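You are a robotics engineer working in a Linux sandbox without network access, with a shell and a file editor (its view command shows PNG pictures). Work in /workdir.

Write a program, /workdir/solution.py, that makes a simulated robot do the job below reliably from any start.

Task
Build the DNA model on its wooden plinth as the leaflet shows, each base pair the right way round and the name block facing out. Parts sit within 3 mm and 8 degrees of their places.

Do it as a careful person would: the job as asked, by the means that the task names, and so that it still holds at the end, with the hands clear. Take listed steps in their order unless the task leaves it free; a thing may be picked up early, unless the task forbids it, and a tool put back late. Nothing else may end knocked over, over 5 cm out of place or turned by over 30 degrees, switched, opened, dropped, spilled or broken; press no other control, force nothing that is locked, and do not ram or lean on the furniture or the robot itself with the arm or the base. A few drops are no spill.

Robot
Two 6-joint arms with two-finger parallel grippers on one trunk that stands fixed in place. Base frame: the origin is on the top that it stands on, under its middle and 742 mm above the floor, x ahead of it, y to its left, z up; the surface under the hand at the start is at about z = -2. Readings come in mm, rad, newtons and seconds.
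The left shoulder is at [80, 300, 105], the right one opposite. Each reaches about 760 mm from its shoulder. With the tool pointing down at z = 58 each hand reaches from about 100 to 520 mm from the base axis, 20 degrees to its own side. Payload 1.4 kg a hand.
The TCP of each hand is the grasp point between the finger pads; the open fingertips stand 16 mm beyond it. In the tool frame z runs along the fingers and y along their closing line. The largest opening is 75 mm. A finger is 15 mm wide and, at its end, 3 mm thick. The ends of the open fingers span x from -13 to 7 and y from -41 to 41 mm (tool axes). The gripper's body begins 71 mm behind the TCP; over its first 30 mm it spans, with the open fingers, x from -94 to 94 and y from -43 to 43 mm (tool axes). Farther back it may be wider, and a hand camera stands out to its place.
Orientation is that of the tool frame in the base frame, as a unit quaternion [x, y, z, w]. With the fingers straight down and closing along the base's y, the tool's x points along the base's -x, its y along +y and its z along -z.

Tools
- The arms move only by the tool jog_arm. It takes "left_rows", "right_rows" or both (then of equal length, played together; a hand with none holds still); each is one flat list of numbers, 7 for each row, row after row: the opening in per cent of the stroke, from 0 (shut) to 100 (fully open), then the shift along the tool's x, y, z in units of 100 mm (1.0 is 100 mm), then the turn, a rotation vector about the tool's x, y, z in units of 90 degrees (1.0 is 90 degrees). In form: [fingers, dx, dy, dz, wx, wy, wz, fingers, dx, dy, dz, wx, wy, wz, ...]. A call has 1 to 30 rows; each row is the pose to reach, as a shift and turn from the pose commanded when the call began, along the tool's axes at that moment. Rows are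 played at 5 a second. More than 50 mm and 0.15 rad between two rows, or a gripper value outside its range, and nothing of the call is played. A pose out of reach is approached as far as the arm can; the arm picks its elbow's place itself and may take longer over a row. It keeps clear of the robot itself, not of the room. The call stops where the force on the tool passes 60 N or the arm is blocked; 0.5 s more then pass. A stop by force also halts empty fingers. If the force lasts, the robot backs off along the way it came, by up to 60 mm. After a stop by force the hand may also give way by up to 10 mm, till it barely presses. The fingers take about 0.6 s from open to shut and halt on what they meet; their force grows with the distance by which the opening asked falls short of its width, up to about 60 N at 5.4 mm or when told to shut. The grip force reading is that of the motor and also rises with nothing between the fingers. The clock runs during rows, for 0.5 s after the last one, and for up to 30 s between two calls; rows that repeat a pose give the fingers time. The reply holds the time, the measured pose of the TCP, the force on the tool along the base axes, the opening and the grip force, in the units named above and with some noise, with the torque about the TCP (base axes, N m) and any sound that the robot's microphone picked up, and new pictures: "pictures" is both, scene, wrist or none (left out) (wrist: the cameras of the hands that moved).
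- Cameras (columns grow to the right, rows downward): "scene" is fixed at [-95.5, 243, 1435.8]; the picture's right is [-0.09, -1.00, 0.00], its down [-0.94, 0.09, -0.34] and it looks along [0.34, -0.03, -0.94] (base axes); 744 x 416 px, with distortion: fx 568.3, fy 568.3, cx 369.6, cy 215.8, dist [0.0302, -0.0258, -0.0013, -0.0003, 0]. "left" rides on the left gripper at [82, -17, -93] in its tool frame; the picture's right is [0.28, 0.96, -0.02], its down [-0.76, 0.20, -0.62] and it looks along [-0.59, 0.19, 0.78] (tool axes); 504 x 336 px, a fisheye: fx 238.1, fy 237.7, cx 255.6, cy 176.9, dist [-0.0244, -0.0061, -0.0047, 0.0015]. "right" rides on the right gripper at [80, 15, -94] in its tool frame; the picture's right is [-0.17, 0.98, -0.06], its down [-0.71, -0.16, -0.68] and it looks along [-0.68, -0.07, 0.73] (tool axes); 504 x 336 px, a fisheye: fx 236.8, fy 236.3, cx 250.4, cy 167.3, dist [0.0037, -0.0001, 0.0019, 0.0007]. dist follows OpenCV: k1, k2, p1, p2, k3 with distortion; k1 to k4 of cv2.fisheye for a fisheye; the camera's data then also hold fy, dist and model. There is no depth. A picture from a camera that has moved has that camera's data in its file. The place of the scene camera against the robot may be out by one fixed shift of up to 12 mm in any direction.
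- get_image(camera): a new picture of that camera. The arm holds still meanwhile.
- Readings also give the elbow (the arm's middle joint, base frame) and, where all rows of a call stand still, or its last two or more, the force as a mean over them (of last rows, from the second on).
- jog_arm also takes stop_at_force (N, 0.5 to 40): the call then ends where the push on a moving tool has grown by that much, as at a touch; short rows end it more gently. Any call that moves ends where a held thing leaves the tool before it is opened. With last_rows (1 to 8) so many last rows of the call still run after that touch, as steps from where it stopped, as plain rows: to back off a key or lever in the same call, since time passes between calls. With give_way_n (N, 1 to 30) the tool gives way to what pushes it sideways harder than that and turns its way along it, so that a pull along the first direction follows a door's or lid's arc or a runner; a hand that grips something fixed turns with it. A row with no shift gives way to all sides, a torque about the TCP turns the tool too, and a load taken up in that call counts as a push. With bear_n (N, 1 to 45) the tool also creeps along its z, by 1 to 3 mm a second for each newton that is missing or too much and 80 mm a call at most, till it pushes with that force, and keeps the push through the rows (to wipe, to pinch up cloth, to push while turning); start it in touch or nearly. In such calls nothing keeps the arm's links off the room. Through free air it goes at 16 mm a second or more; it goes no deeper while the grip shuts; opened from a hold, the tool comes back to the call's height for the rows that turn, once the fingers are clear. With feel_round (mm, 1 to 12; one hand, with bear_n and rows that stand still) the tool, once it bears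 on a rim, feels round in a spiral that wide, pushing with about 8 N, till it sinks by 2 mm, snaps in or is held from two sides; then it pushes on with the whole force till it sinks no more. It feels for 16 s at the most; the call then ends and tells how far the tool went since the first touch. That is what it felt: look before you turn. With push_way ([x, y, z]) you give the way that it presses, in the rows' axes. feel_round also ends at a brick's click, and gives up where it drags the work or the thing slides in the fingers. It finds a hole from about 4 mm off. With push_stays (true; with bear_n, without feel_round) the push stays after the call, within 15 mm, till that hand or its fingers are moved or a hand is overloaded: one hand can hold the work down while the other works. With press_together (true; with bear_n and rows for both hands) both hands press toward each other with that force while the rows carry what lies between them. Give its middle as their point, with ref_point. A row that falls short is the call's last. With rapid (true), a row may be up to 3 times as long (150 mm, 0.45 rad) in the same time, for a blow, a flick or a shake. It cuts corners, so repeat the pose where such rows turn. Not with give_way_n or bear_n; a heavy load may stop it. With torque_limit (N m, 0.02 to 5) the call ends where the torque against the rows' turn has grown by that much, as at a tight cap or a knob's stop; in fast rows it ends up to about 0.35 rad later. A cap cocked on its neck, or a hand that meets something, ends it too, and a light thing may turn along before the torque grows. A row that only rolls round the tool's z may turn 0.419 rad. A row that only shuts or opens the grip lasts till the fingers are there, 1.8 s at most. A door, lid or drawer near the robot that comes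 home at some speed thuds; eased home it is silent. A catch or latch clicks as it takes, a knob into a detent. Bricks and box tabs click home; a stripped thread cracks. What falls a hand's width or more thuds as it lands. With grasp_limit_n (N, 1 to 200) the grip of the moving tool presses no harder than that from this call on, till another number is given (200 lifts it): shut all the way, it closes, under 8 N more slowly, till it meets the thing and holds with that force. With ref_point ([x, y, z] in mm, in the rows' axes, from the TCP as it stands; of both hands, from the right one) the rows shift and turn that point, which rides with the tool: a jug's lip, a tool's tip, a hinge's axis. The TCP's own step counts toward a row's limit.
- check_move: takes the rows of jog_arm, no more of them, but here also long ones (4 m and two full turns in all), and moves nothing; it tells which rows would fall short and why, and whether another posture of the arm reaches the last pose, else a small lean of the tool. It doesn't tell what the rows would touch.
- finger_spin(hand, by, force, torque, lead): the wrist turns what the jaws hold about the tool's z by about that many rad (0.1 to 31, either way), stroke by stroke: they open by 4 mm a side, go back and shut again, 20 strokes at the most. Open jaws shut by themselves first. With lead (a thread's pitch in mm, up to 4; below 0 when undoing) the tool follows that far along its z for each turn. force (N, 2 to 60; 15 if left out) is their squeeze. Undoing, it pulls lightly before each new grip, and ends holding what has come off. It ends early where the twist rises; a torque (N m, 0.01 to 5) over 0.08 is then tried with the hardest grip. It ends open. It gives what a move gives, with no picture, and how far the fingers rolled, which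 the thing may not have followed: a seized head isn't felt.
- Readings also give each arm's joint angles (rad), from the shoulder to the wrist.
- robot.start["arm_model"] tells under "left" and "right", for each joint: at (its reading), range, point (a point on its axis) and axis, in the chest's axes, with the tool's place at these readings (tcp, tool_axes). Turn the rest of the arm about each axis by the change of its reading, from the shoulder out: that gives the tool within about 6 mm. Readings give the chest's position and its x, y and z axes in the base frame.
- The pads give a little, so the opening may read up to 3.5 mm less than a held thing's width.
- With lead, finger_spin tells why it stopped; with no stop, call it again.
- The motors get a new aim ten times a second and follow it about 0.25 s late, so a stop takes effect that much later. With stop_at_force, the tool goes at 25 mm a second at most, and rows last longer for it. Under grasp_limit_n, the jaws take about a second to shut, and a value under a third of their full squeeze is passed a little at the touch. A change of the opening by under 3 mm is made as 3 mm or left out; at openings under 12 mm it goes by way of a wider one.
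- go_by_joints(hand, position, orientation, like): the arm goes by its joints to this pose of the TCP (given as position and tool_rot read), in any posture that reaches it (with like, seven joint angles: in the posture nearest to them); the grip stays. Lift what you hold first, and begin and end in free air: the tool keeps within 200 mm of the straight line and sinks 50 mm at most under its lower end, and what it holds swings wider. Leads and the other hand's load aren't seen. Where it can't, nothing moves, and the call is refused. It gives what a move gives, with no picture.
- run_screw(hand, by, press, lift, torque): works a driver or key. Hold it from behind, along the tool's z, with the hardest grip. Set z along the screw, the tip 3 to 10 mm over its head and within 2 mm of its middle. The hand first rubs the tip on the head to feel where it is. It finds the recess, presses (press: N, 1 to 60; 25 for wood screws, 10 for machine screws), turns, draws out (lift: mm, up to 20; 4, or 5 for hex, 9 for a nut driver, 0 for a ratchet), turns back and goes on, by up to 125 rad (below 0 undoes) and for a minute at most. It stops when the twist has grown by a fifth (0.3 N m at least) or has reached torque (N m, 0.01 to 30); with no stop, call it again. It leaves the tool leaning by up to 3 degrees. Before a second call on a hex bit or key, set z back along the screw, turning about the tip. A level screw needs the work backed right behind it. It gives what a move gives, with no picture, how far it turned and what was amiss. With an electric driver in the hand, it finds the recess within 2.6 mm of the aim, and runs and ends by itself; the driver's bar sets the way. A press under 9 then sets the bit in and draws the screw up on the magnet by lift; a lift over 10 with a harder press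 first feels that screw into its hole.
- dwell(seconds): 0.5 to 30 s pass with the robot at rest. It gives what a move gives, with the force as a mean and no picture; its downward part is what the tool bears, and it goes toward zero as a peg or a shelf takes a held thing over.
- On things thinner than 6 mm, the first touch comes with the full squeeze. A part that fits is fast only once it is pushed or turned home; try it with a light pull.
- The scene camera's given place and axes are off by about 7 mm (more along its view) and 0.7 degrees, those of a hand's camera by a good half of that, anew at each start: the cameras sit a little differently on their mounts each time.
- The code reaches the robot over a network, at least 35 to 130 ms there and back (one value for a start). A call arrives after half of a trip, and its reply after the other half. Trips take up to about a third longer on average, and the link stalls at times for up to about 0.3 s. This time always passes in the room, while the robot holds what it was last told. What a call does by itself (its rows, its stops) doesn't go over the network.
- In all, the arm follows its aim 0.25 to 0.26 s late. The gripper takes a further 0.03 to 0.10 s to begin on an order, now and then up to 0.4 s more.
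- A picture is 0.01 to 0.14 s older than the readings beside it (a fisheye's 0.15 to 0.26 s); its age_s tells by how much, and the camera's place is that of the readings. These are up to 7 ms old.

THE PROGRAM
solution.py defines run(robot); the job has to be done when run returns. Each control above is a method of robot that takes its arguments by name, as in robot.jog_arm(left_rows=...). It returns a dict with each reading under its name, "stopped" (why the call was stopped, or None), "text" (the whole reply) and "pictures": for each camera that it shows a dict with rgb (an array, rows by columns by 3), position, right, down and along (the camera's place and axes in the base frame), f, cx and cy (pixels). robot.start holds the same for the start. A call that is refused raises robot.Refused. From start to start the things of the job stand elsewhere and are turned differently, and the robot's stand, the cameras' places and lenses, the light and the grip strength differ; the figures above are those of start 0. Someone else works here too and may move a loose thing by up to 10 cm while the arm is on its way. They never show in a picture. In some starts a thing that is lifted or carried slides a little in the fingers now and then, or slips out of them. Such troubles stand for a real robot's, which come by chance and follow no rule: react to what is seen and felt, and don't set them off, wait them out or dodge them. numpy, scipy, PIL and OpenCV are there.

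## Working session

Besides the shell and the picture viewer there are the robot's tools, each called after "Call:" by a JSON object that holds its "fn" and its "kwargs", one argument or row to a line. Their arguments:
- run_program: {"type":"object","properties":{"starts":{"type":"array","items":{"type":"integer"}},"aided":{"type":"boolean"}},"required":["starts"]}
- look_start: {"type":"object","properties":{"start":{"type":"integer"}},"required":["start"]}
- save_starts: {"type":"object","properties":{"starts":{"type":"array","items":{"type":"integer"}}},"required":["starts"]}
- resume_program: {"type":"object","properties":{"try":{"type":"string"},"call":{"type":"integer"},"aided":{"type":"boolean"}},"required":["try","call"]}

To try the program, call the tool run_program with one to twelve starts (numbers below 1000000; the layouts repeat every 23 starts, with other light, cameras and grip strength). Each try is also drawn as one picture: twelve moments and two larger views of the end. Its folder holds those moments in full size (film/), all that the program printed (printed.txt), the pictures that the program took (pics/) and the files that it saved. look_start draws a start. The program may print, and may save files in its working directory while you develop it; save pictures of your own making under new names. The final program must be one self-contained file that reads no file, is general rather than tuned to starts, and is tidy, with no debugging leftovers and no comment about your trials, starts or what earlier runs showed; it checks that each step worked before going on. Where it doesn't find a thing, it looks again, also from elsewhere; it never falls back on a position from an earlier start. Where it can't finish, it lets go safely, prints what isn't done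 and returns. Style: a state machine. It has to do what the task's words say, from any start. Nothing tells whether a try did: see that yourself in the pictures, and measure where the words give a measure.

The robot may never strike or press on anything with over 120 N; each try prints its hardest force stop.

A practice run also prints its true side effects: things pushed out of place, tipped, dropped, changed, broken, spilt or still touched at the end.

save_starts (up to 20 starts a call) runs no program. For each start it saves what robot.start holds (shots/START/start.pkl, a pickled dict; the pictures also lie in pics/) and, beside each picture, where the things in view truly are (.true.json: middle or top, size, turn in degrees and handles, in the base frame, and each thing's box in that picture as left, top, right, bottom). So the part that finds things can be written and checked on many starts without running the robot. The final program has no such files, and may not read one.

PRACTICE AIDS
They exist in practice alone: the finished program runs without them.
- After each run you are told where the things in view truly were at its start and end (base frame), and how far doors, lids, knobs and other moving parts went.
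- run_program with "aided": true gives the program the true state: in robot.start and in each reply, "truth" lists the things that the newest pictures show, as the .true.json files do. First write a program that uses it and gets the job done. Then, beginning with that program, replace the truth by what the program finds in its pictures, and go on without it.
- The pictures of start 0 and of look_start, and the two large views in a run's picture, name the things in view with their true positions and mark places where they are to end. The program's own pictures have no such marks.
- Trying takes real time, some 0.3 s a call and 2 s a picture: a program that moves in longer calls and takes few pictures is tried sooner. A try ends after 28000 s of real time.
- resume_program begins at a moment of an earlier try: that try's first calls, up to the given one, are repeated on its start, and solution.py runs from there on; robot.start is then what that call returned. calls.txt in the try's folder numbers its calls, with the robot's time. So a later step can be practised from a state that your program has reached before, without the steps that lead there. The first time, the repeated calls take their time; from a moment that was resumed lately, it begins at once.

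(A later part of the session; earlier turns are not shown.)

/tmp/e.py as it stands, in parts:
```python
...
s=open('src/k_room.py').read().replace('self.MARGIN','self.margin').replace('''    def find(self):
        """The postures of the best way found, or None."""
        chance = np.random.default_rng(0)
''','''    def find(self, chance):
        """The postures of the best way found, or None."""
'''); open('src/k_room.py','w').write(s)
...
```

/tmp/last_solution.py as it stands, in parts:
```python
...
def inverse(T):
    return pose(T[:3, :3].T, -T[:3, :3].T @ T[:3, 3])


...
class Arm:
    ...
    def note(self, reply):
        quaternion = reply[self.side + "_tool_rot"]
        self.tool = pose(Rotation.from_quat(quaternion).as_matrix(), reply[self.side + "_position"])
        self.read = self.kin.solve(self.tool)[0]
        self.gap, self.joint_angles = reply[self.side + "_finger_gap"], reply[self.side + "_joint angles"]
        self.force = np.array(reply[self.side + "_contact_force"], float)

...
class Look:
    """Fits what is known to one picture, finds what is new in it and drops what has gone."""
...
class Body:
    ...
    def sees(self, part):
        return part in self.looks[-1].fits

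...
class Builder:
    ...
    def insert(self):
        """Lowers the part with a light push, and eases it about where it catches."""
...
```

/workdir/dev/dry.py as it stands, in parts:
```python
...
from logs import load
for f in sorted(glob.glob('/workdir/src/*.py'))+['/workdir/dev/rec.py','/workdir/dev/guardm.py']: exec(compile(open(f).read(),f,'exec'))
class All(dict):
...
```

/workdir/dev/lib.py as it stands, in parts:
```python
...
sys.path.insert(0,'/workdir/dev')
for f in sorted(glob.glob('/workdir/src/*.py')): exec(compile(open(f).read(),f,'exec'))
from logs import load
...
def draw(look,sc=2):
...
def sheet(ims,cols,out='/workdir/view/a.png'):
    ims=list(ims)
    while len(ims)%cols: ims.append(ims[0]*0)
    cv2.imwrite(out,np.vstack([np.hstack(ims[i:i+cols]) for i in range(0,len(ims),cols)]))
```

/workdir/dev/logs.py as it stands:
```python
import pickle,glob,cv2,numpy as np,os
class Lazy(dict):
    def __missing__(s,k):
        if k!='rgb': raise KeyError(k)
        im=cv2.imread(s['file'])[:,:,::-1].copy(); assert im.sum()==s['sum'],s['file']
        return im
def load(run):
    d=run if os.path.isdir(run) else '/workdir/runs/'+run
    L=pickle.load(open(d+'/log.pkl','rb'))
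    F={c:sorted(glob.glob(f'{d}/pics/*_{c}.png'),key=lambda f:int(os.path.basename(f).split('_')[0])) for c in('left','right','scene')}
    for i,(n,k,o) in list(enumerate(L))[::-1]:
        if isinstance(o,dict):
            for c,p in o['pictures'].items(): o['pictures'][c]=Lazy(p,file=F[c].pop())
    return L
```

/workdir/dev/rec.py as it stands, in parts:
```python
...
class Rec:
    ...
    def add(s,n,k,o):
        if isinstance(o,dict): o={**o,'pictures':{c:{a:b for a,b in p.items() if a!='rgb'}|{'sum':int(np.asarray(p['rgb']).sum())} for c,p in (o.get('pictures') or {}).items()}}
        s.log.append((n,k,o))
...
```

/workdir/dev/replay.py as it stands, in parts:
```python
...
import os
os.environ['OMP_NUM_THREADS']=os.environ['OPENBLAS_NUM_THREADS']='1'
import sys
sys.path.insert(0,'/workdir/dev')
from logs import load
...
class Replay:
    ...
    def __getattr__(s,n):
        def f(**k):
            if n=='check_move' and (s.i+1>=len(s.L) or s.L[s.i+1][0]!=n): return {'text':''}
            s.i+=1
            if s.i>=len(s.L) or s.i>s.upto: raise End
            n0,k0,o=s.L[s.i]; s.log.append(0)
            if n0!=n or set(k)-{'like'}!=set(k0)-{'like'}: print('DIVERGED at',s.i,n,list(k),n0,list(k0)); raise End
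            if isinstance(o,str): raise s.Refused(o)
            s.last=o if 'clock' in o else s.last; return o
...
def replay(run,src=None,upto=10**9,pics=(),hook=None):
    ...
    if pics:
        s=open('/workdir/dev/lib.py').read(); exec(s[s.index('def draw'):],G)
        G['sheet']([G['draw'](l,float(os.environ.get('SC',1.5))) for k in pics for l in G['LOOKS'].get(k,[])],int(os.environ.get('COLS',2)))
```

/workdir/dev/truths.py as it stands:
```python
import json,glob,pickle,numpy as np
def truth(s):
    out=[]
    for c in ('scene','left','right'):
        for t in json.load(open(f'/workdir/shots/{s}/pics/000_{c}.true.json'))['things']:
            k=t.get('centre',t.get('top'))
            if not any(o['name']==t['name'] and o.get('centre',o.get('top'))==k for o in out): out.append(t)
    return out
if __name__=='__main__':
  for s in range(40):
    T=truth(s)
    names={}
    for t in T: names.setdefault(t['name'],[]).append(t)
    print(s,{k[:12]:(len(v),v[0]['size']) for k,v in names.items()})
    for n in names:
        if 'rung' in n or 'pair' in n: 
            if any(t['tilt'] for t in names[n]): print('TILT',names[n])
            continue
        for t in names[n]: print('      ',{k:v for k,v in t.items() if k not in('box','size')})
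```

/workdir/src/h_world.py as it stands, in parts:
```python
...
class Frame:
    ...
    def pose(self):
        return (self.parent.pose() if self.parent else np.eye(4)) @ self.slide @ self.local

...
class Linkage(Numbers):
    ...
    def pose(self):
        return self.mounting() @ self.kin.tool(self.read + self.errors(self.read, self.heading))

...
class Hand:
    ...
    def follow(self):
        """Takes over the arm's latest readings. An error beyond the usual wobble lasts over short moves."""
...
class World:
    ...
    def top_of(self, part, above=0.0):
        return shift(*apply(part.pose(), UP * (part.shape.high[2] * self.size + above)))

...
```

View /workdir/view/a.png

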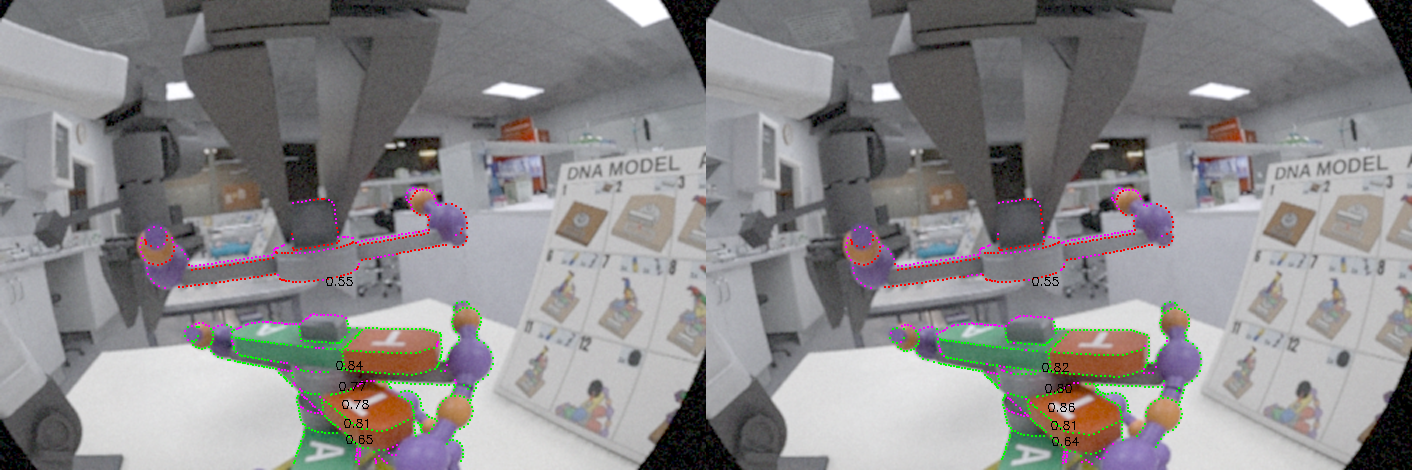

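```bash
cd /workdir && cat > dev/snapio.py <<'E'
import pickle,io
def _names(G): return {id(v):k for k,v in G.items() if type(v).__name__ in('Kind','Shape')}|{id(v.shape):k+'.shape' for k,v in G.items() if type(v).__name__=='Kind'}|{id(v):f'FINGERS[{k}]' for k,v in G['FINGERS'].items()}|{id(v):k for k,v in G.items() if isinstance(v,type) and v.__module__==G['__name__']}
def snap_save(G,robot,path):
    N=_names(G); N[id(robot)]='REC'
    class P(pickle.Pickler):
        def persistent_id(s,o): return N.get(id(o))
        def reducer_override(s,o):
            if not isinstance(o,type) and id(type(o)) in N: return object.__new__,(type(o),),o.__dict__
            return NotImplemented
    P(open(path,'wb')).dump(G['BUILDER'])
def snap_load(G,path):
    class U(pickle.Unpickler):
        def persistent_load(s,k): return eval(k,G)
    B=G['BUILDER']=U(open(path,'rb')).load()
    if 'snap_upgrade' in G: G['snap_upgrade'](B)
    return B
E
cat > dev/snap.py <<'E'
# snap.py RUN call...: pickles the Builder as it is just before each of these calls is made
import sys,io; sys.path.insert(0,'/workdir/dev')
import replay as rp, snapio, os
run=sys.argv[1]; calls=list(map(int,sys.argv[2:])); GG={}
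old=rp.Replay.__getattr__
def ga(s,n):
    f=old(s,n)
    def g(**k):
        if s.i+1 in calls: snapio.snap_save(GG['G'],s,f'/workdir/view/snap_{os.path.basename(run)}_{s.i+1}.pkl')
        return f(**k)
    return g
rp.Replay.__getattr__=ga; sys.stdout=io.StringIO()
rp.replay(run,upto=max(calls)-1,hook=lambda G,R,l:GG.update(G=G))
E
cat > dev/cur.py <<'E'
# exec this: current source + helpers to load snapshots and feed logged calls
import os,sys,glob,time,io
os.environ['OMP_NUM_THREADS']=os.environ['OPENBLAS_NUM_THREADS']='1'
sys.path.insert(0,'/workdir/dev')
from logs import load
import snapio
for f in sorted(glob.glob('/workdir/src/*.py'))+['/workdir/dev/rec.py','/workdir/dev/upgrade.py']: exec(compile(open(f).read(),f,'exec'))
_s=open('/workdir/dev/lib.py').read(); exec(_s[_s.index('def draw'):])
def opened(run,call):
    global REC,L
    L=load(run)
    class REC:
        start=last=L[0][2]; log=[0]*call; check_move=lambda **k:{'text':''}
        class Refused(Exception): pass
    return snapio.snap_load(globals(),f'/workdir/view/snap_{run}_{call}.pkl')
def feed(B,i):
    n,k,o=L[i]; REC.log=[0]*(i+1); look=None
    if n=='check_move': return
    for h in B.world.hands:
        a=h.arm; old=a.read; a.note(o); a.lag=(a.lag+a.read-old).clip(-a.STICKING,a.STICKING); a.aim=a.read; h.follow()
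        if a.side in o['pictures']: look=Look(B.world,h,o['pictures'][a.side]); B.body.looks.append(look)
    return look
E
echo "def snap_upgrade(B): pass" > dev/upgrade.py
(python dev/snap.py runs/022_start67 281; python dev/snap.py runs/022_start46 113 243 350 )& (python dev/snap.py runs/022_start51 254 397;python dev/snap.py runs/022_start52 241 296; python dev/snap.py runs/022_start49 10;  python dev/snap.py runs/022_start65 23); wait
python - <<'E'
exec(open('dev/cur.py').read())
B=opened('022_start67',281); l=feed(B,281); ims=[draw(l,1.4)]; print(B.body.sees(B.move.part))
B=opened('022_start51',397)
for i in range(397,401): feed(B,i); m=B.move; print((m.hand.jaws.pose()@inverse(m.grip)-B.world.top_of(m.part))[:3,3])
B=opened('022_start51',254); feed(B,254); ims+=[draw(feed(B,255),1.4)]
B=opened('022_start65',23); feed(B,23); ims+=[draw(feed(B,24),1.4)]
sheet([i[:,100:-100] for i in ims],3)
E
```

```text
False
[ 6.81  0.03 35.61]
[ 3.15  1.53 12.46]
[-0.87  1.32  4.82]
[ 0.08 -0.88 -0.82]
  [255] slid A-T pair 0.89 0.98 [-3.43 -0.59 -0.73] [ 0.21  0.98 -0.91] 
  [24] slid name block 0.77 0.88 [-0.82 -0.85  1.87] [ 0.16  0.82 -0.19] 
```

View /workdir/view/a.png

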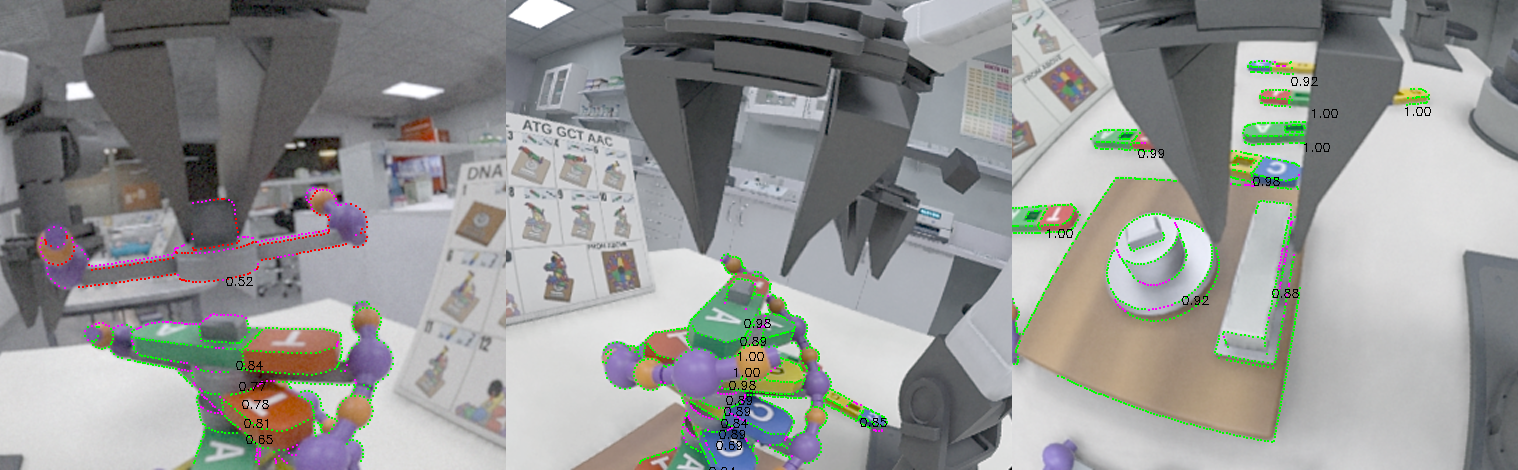

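```bash
cd /workdir && ls && wc -l src/*.py && ls runs | tail -30
```

```text
dev
pics
runs
shots
solution.py
src
start0
view
    90 src/a_geometry.py
   154 src/b_solids.py
   109 src/c_kit.py
   232 src/d_view.py
    84 src/f_kinematics.py
   110 src/g_arm.py
   294 src/h_world.py
   232 src/i_look.py
   139 src/j_leaflet.py
   167 src/k_room.py
   191 src/l_plan.py
   184 src/m_skills.py
   439 src/n_machine.py
  2425 total
016_start48
016_start50
017_start51
017_start53
017_start54
017_start55
017_start57
017_start58
017_start59
017_start60
018_start51
019_start51
019_start54
019_start61
019_start62
019_start63
019_start64
020_start51
020_start54
021_start51
022_start46
022_start49
022_start51
022_start52
022_start56
022_start61
022_start65
022_start66
022_start67
022_start68
```

```bash
cd /workdir && cat src/a_geometry.py src/b_solids.py src/c_kit.py
```

```text
import copy
import functools
import itertools

import cv2
import numpy as np
from scipy.ndimage import map_coordinates, white_tophat
from scipy.spatial import ConvexHull
from scipy.spatial.distance import cdist
from scipy.spatial.transform import Rotation

# ---------------------------------------------------------------------------
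# Geometry (mm and rad; a pose is a 4 x 4 matrix)
# ---------------------------------------------------------------------------

DEG = np.pi / 180
UP = np.array([0.0, 0.0, 1.0])


def unit(v):
    return v / np.maximum(np.linalg.norm(v, axis=-1, keepdims=True), 1e-12)


def wrap(angle, period=2 * np.pi):
    return (angle + period / 2) % period - period / 2


def rotation(vector):
    return cv2.Rodrigues(np.asarray(vector, float))[0]


def rotation_vector(R):
    sine = 0.5 * np.array([R[2, 1] - R[1, 2], R[0, 2] - R[2, 0], R[1, 0] - R[0, 1]])
    size, cosine = np.sqrt(sine @ sine), (R[0, 0] + R[1, 1] + R[2, 2] - 1) / 2
    if cosine < -0.99:
        return cv2.Rodrigues(np.ascontiguousarray(R[:3, :3]))[0].ravel()
    return sine * (np.arctan2(size, cosine) / size if size > 1e-12 else 1.0)


def pose(R=None, p=(0.0, 0.0, 0.0)):
    T = np.eye(4)
    if R is not None:
        T[:3, :3] = R[:3, :3]
    T[:3, 3] = p
    return T


def shift(x=0.0, y=0.0, z=0.0):
    return pose(p=(x, y, z))


def turn(x=0.0, y=0.0, z=0.0):
    return pose(rotation((x, y, z)))


def inverse(T):
    return pose(T[:3, :3].T, -T[:3, :3].T @ T[:3, 3])


def apply(T, points):
    """Points moved by a pose; with an array of poses, all points by each of them."""
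    return (np.asarray(points) @ T[..., :3, :3].swapaxes(-1, -2)
            + (T[:3, 3] if T.ndim == 2 else T[..., None, :3, 3]))


def from_twist(twist):
    return pose(rotation(twist[3:6]), twist[:3])


def to_twist(T):
    return np.concatenate([T[:3, 3], rotation_vector(T)])


def adjoint(T):
    """Carries a twist from a frame into the frame in which that one has the pose T."""
    A = np.zeros((6, 6))
    A[:3, :3] = A[3:, 3:] = T[:3, :3]
    x, y, z = T[:3, 3]
    A[:3, 3:] = np.array([(0, -z, y), (z, 0, -x), (-y, x, 0)]) @ T[:3, :3]
    return A


def yaw_of(T):
    return np.arctan2(T[1, 0], T[0, 0])


def tilt_of(T):
    return np.arccos(np.clip(T[2, 2], -1.0, 1.0))


# ---------------------------------------------------------------------------
# Solid models
# ---------------------------------------------------------------------------

(UNKNOWN, TABLE, FINGER, GREY, PURPLE, ORANGE, GREEN, RED, YELLOW, BLUE, WOOD, STEEL, WHITE,
 BLACK) = range(14)

# How each material looks from above, as a share of the table's white.
PAINT = np.array([
    (0.5, 0.5, 0.5), (0.92, 0.92, 0.92), (0.22, 0.23, 0.22), (0.48, 0.52, 0.57),
    (0.42, 0.27, 0.72), (0.95, 0.42, 0.22), (0.25, 0.60, 0.27), (0.88, 0.25, 0.27),
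    (1.12, 0.92, 0.22), (0.18, 0.36, 0.82), (0.62, 0.45, 0.30), (0.62, 0.65, 0.72),
    (0.85, 0.87, 0.87), (0.18, 0.18, 0.19)])


def rectangle(x0, x1, y0, y1, z):
    return [(x0, y0, z), (x1, y0, z), (x1, y1, z), (x0, y1, z)]


def box(x0, x1, y0, y1, z0, z1):
    return np.array(rectangle(x0, x1, y0, y1, z0) + rectangle(x0, x1, y0, y1, z1), float)


def lathe(*rings, sides=20):
    """The corners of a solid of revolution, given as (radius, height) rings."""
    a = np.arange(sides) * 2 * np.pi / sides
    return np.vstack([np.c_[r * np.cos(a), r * np.sin(a), np.full(sides, z)] for r, z in rings])


def rod(start, end, radius):
    axis = np.subtract(end, start)
    side = unit(np.cross(axis, UP))
    frame = pose(np.c_[side, np.cross(unit(axis), side), unit(axis)], start)
    return apply(frame, lathe((radius, 0.0), (radius, np.linalg.norm(axis)), sides=10))


def peg(half_x, half_y, z0, z1, chamfer):
    x, y = half_x - chamfer, half_y - chamfer
    return np.vstack([box(-half_x, half_x, -half_y, half_y, z0, z1 - chamfer),
                      rectangle(-x, x, -y, y, z1)])


class Shape:
    """Convex solids (corners, material) and balls (centre, radius, material) in one frame."""

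    def __init__(self, solids, balls=(), spacing=1.5):
        self.material = np.array([s[1] for s in solids] + [b[2] for b in balls])
        self.solid_count = len(solids)
        hulls = [ConvexHull(s[0]) for s in solids]
        middles = [(h.min_bound + h.max_bound) / 2 for h in hulls]
        self.centres = np.array(middles + [b[0] for b in balls], float)
        self.radii = np.array([np.linalg.norm(h.points - m, axis=1).max()
                               for h, m in zip(hulls, middles)] + [b[1] for b in balls])
        faces = [np.unique(h.equations.round(6) + 0.0, axis=0) for h in hulls]
        most = max(len(f) for f in faces)
        self.planes = np.array([np.resize(f, (most, 4)) for f in faces])
        self.corners = np.vstack([h.points for h in hulls])
        self.corner_material = np.repeat(self.material[:len(hulls)], [len(h.points) for h in hulls])
        self.reach = max([np.linalg.norm(self.corners, axis=1).max()]
                         + [np.linalg.norm(b[0]) + b[1] for b in balls])
        self._sample_edges(hulls, spacing)
        self._sample_inside()

    def _sample_inside(self):
        spots = [self.corners] + [self.centres[self.solid_count:] + way * self.radii[self.solid_count:, None]
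                                  for way in (-1, 1)]
        self.low, self.high = np.vstack(spots).min(0), np.vstack(spots).max(0)
        spots = np.random.default_rng(0).uniform(self.low, self.high, (600, 3))
        eye = UP * 20 * self.reach
        rays = unit(spots - eye)
        ray, depth, solid, _ = self.cast(eye, rays)
        self.spots = (eye + rays[ray] * (depth[:, None] + 2.0))[:120]
        self.spot_materials = self.material[solid][:120]

    def _sample_edges(self, hulls, spacing):
        rows, first = [], 0
        for number, hull in enumerate(hulls):
            for face, corner in itertools.product(range(len(hull.simplices)), range(3)):
                other = hull.neighbors[face, corner]
                a, b = hull.equations[face, :3], hull.equations[other, :3]
                if other < face or a @ b > 0.9999:
                    continue
                i, j = np.delete(hull.simplices[face], corner)
                count = max(1, int(np.linalg.norm(hull.points[i] - hull.points[j]) / spacing))
                rows += [(first + i, first + j, number, (k + 0.5) / count, *a, *b)
                         for k in range(count)]
            first += len(hull.points)
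        rows = np.array(rows)
        self.edge_ends, self.edge_solid = rows[:, :2].astype(int), rows[:, 2].astype(int)
        self.edge_share, self.face_a, self.face_b = rows[:, 3:4], rows[:, 4:7], rows[:, 7:10]
        start, end = self.corners[self.edge_ends.T]
        self.edge_points = start + (end - start) * self.edge_share
        self.edge_ways = unit(end - start)
        self.edge_sharp = (self.face_a * self.face_b).sum(1) < 0.5

    @functools.cache
    def beads(self, spacing):
        """Balls (x, y, z, radius) along the shape's edges, that stand for it in tests for room."""
        points = np.vstack([self.corners[self.corner_material != UNKNOWN],
                            self.edge_points[self.material[self.edge_solid] != UNKNOWN]])
        points = points[np.unique(np.floor(points / spacing), axis=0, return_index=True)[1]]
        return np.vstack([np.pad(points, ((0, 0), (0, 1))), np.c_[self.centres, self.radii][self.solid_count:]])

    def contour(self, eye):
        """Points, directions and solids of the edges that may show from the eye."""
        sight = self.edge_points - eye
        a, b = (sight * self.face_a).sum(1) < 0, (sight * self.face_b).sum(1) < 0
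        shown = np.flatnonzero((a ^ b) | (a & b & self.edge_sharp))
        points, ways = [self.edge_points[shown]], [self.edge_ways[shown]]
        solids = [self.edge_solid[shown]]
        angles = np.arange(24)[:, None] * np.pi / 12
        for k in range(self.solid_count, len(self.radii)):
            axis, radius = self.centres[k] - eye, self.radii[k]
            ratio = radius / np.linalg.norm(axis)
            u = unit(np.cross(axis, (0.3, 0.5, 0.1)))
            v = np.cross(unit(axis), u)
            ring = np.sqrt(max(1 - ratio ** 2, 0.0)) * (np.cos(angles) * u + np.sin(angles) * v)
            points.append(self.centres[k] + radius * (ring - ratio * unit(axis)))
            ways.append(np.cos(angles) * v - np.sin(angles) * u)
            solids.append(np.full(len(angles), k))
        return np.vstack(points), np.vstack(ways), np.concatenate(solids)

    def cast(self, eye, rays):
        """For the rays that hit: their numbers, the depth, the solid and its normal there."""
        offset = self.centres - eye
        along = rays @ offset.T
        room = self.radii ** 2 - (offset ** 2).sum(1) + along ** 2
        ray, solid = np.nonzero((room > 0) & (along > -self.radii))
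        depth = along[ray, solid] - np.sqrt(room[ray, solid])
        normal = (rays[ray] * depth[:, None] - offset[solid]) / self.radii[solid, None]
        flat = np.flatnonzero(solid < self.solid_count)
        if len(flat):
            faces = self.planes[solid[flat], :, :3]
            slope = np.einsum("mpj,mj->mp", faces, rays[ray[flat]]) + 1e-12
            meet = -(self.planes[..., :3] @ eye + self.planes[..., 3])[solid[flat]] / slope
            entries = np.where(slope < 0, meet, -np.inf)
            face, rows = entries.argmax(1), np.arange(len(flat))
            entry, leave = entries[rows, face], np.where(slope > 0, meet, np.inf).min(1)
            depth[flat] = np.where(entry < leave, entry, -1.0)
            normal[flat] = faces[rows, face]
        order = np.flatnonzero(depth > 0)
        order = order[np.argsort(depth[order])]
        nearest = order[np.unique(ray[order], return_index=True)[1]]
        return ray[nearest], depth[nearest], solid[nearest], normal[nearest]

    def distance(self, points):
        """How far each point lies outside the shape, at the least."""
        far = np.linalg.norm(points[:, None] - self.centres, axis=2) - self.radii
        planes = (points @ self.planes[..., :3].reshape(-1, 3).T + self.planes[..., 3].ravel())
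        planes = planes.reshape(len(points), *self.planes.shape[:2]).max(2)
        far[:, :self.solid_count] = np.maximum(far[:, :self.solid_count], planes)
        return far.min(1)


# ---------------------------------------------------------------------------
# The kit at its nominal size, and the gripper
# ---------------------------------------------------------------------------

# The leaflet's strand from the plinth up, and where its first base points on the plinth.
STRAND = "ATGGCTAAC"
FIRST_TURN, TWIST, RISE = -20 * DEG, 36 * DEG, 18.7
HUB_HEIGHT, PAIR_HEIGHT, PEG_TOP = 9.7, 8.1, 25.8
PLINTH_TOP, PLINTH_HUB, FRAME_Y = 20.8, 46.1, -53.0


def rung_shape():
    solids = [(lathe((15, 0), (15, HUB_HEIGHT)), GREY), (peg(8, 5, HUB_HEIGHT, PEG_TOP, 1.9), GREY)]
    balls = []
    sugar, phosphate = (55, 0, 9.5), (52.6, 16.05, 18.45)
    backbone = [(54.15, -9.95, 3.9), sugar, phosphate, (50.1, 22.8, 22.2)]
    for T in (turn(), turn(z=np.pi)):
        solids.append((apply(T, box(12, 55, -3.9, 3.9, 2.0, 7.7)), GREY))
        solids += [(apply(T, rod(a, b, 3.5)), PURPLE) for a, b in zip(backbone, backbone[1:])]
        balls += [(apply(T, sugar), 8.1, PURPLE), (apply(T, phosphate), 5.65, ORANGE)]
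    return Shape(solids, balls)


def pair_shape(long_colour, short_colour):
    def end(x):
        outline = ((abs(x), 10.8), (37, 10.8), (43.75, 5.8))
        return np.vstack([box(a, a, -b, b, 0, PAIR_HEIGHT) for a, b in outline]) * (np.sign(x), 1, 1)

    walls = ((-8.3, 8.3, 5.4, 10.8), (-8.3, 8.3, -10.8, -5.4), (-12, -8.3, -10.8, 10.8))
    return Shape([(end(8.3), long_colour), (end(-12), short_colour)]
                 + [(box(*wall, 0, PAIR_HEIGHT), long_colour) for wall in walls])


def plinth_shape():
    slab = np.vstack([peg(69.6, 69.6, 4.5, PLINTH_TOP, 1.5), rectangle(-65, 65, -65, 65, 0)])
    disc = lathe((29.8, PLINTH_TOP), (29.8, 23.3), (28.05, 28.9), sides=32)
    frame = ((-39.8, 39.8, 8.55, 12.4), (-39.8, 39.8, -12.4, -8.55), (35.9, 39.8, -8.55, 8.55),
             (-39.8, -35.9, -8.55, 8.55))
    return Shape([(slab, WOOD), (disc, STEEL), (lathe((15.05, 28.9), (15.05, PLINTH_HUB)), GREY),
                  (apply(turn(z=FIRST_TURN - TWIST), peg(8, 5.1, PLINTH_HUB, 52.7, 1.6)), GREY)]
                 + [(box(*wall, PLINTH_TOP, 26.3) + (0, FRAME_Y, 0), STEEL) for wall in frame])


def finger_shape(side):
    """A finger in the tool's axes with its pad at y = 0, and the gripper's body behind it."""
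    sections = [rectangle(-5.4, 6.3, 0, 2.7, 16), rectangle(-28.9, 5.7, 0.8, 7.6, -10.7),
                rectangle(-62.3, 7.1, 3.4, 23, -47.5)]
    solids = [(sections[0] + sections[1], FINGER), (sections[1] + sections[2], FINGER),
              (box(-64, 8, -1, 27, -75, -46), UNKNOWN), (box(-94, 8, -45, 28, -100, -59), UNKNOWN)]
    return Shape([(np.multiply(corners, (1, side, 1)), material) for corners, material in solids])


class Kind:
    """A sort of part.

    symmetry, fit_symmetry: the turn about its z after which it looks, and sits, the same.
    patches: (material, middle, least and most area) of the colour patches that betray it.
    grips: for each turn of the jaws about its z, in degrees, its width between them.
    tip_height: how far the fingertips stay above its foot.
    """

    def __init__(self, name, shape, symmetries, patches, grips=None, tip_height=0.0):
        self.name, self.shape, self.patches = name, shape, patches
        self.symmetry, self.fit_symmetry = np.multiply(symmetries, DEG)
        self.grips, self.tip_height = grips, tip_height


def pair_kind(name, long_colour, short_colour):
    patches = [(long_colour, (17, 0, 6), 250, 2500), (short_colour, (-27, 0, 6), 150, 1500)]
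    return Kind(name, pair_shape(long_colour, short_colour), (360, 360), patches, {0: 21.6, 180: 21.6}, 1.7)


RUNG = Kind("rung", rung_shape(), (180, 180), [(PURPLE, (55, 0, 10), 70, 700)],
            {0: 10, 90: 16, 180: 10, 270: 16}, HUB_HEIGHT + 2.5)
PAIR_AT, PAIR_GC = pair_kind("A-T pair", GREEN, RED), pair_kind("G-C pair", YELLOW, BLUE)
PLINTH = Kind("plinth", plinth_shape(), (360, 360), [(WOOD, (0, 0, 14), 4000, 30000)])
BLOCK = Kind("name block", Shape([(box(-35, 35, -8, 8, 0, 18.9), WHITE)]), (180, 360), [],
             {0: 16, 180: 16}, 9.0)
CAP = Kind("cap", Shape([(lathe((14.6, 0), (14.6, 15.8), (11.9, 20.5), (6, 23.6)), BLACK)]), (0.1, 180),
           [(BLACK, (0, 0, 11), 350, 1300)], dict.fromkeys(range(0, 360, 30), 29.2), 4.0)
KINDS = (PLINTH, RUNG, PAIR_AT, PAIR_GC, CAP, BLOCK)
FINGERS = {side: finger_shape(side) for side in (1, -1)}


class Step:
    """One part to add, and its place on the plinth.

    snug: how far above its place the part binds, so that it has to be pressed from there on.
    entry: from how far above that its seat guides it.
    under: the step that adds its seat.
    """

    def __init__(self, name, kind, place, entry, under=None, snug=0.0):
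        self.name, self.kind, self.place = name, kind, place
        self.entry, self.under, self.snug, self.part = entry, under, snug, None


def leaflet_steps(strand):
    steps, rung = [Step("name block", BLOCK, shift(0, FRAME_Y, PLINTH_TOP), 5.5)], None
    place = shift(z=PLINTH_HUB) @ turn(z=FIRST_TURN)
    for layer, base in enumerate(strand, 1):
        rung = Step("rung %d" % layer, RUNG, place, PEG_TOP - RISE, rung)
        way_round = turn(z=0 if base in "AG" else np.pi)
        steps += [rung, Step("base pair %d" % layer, PAIR_AT if base in "AT" else PAIR_GC,
                             place @ shift(z=HUB_HEIGHT) @ way_round, PEG_TOP - HUB_HEIGHT, rung)]
        place = place @ shift(z=RISE) @ turn(z=TWIST)
    return steps + [Step("cap", CAP, rung.place @ shift(z=RISE), 2.3, rung, snug=4.7)]
```

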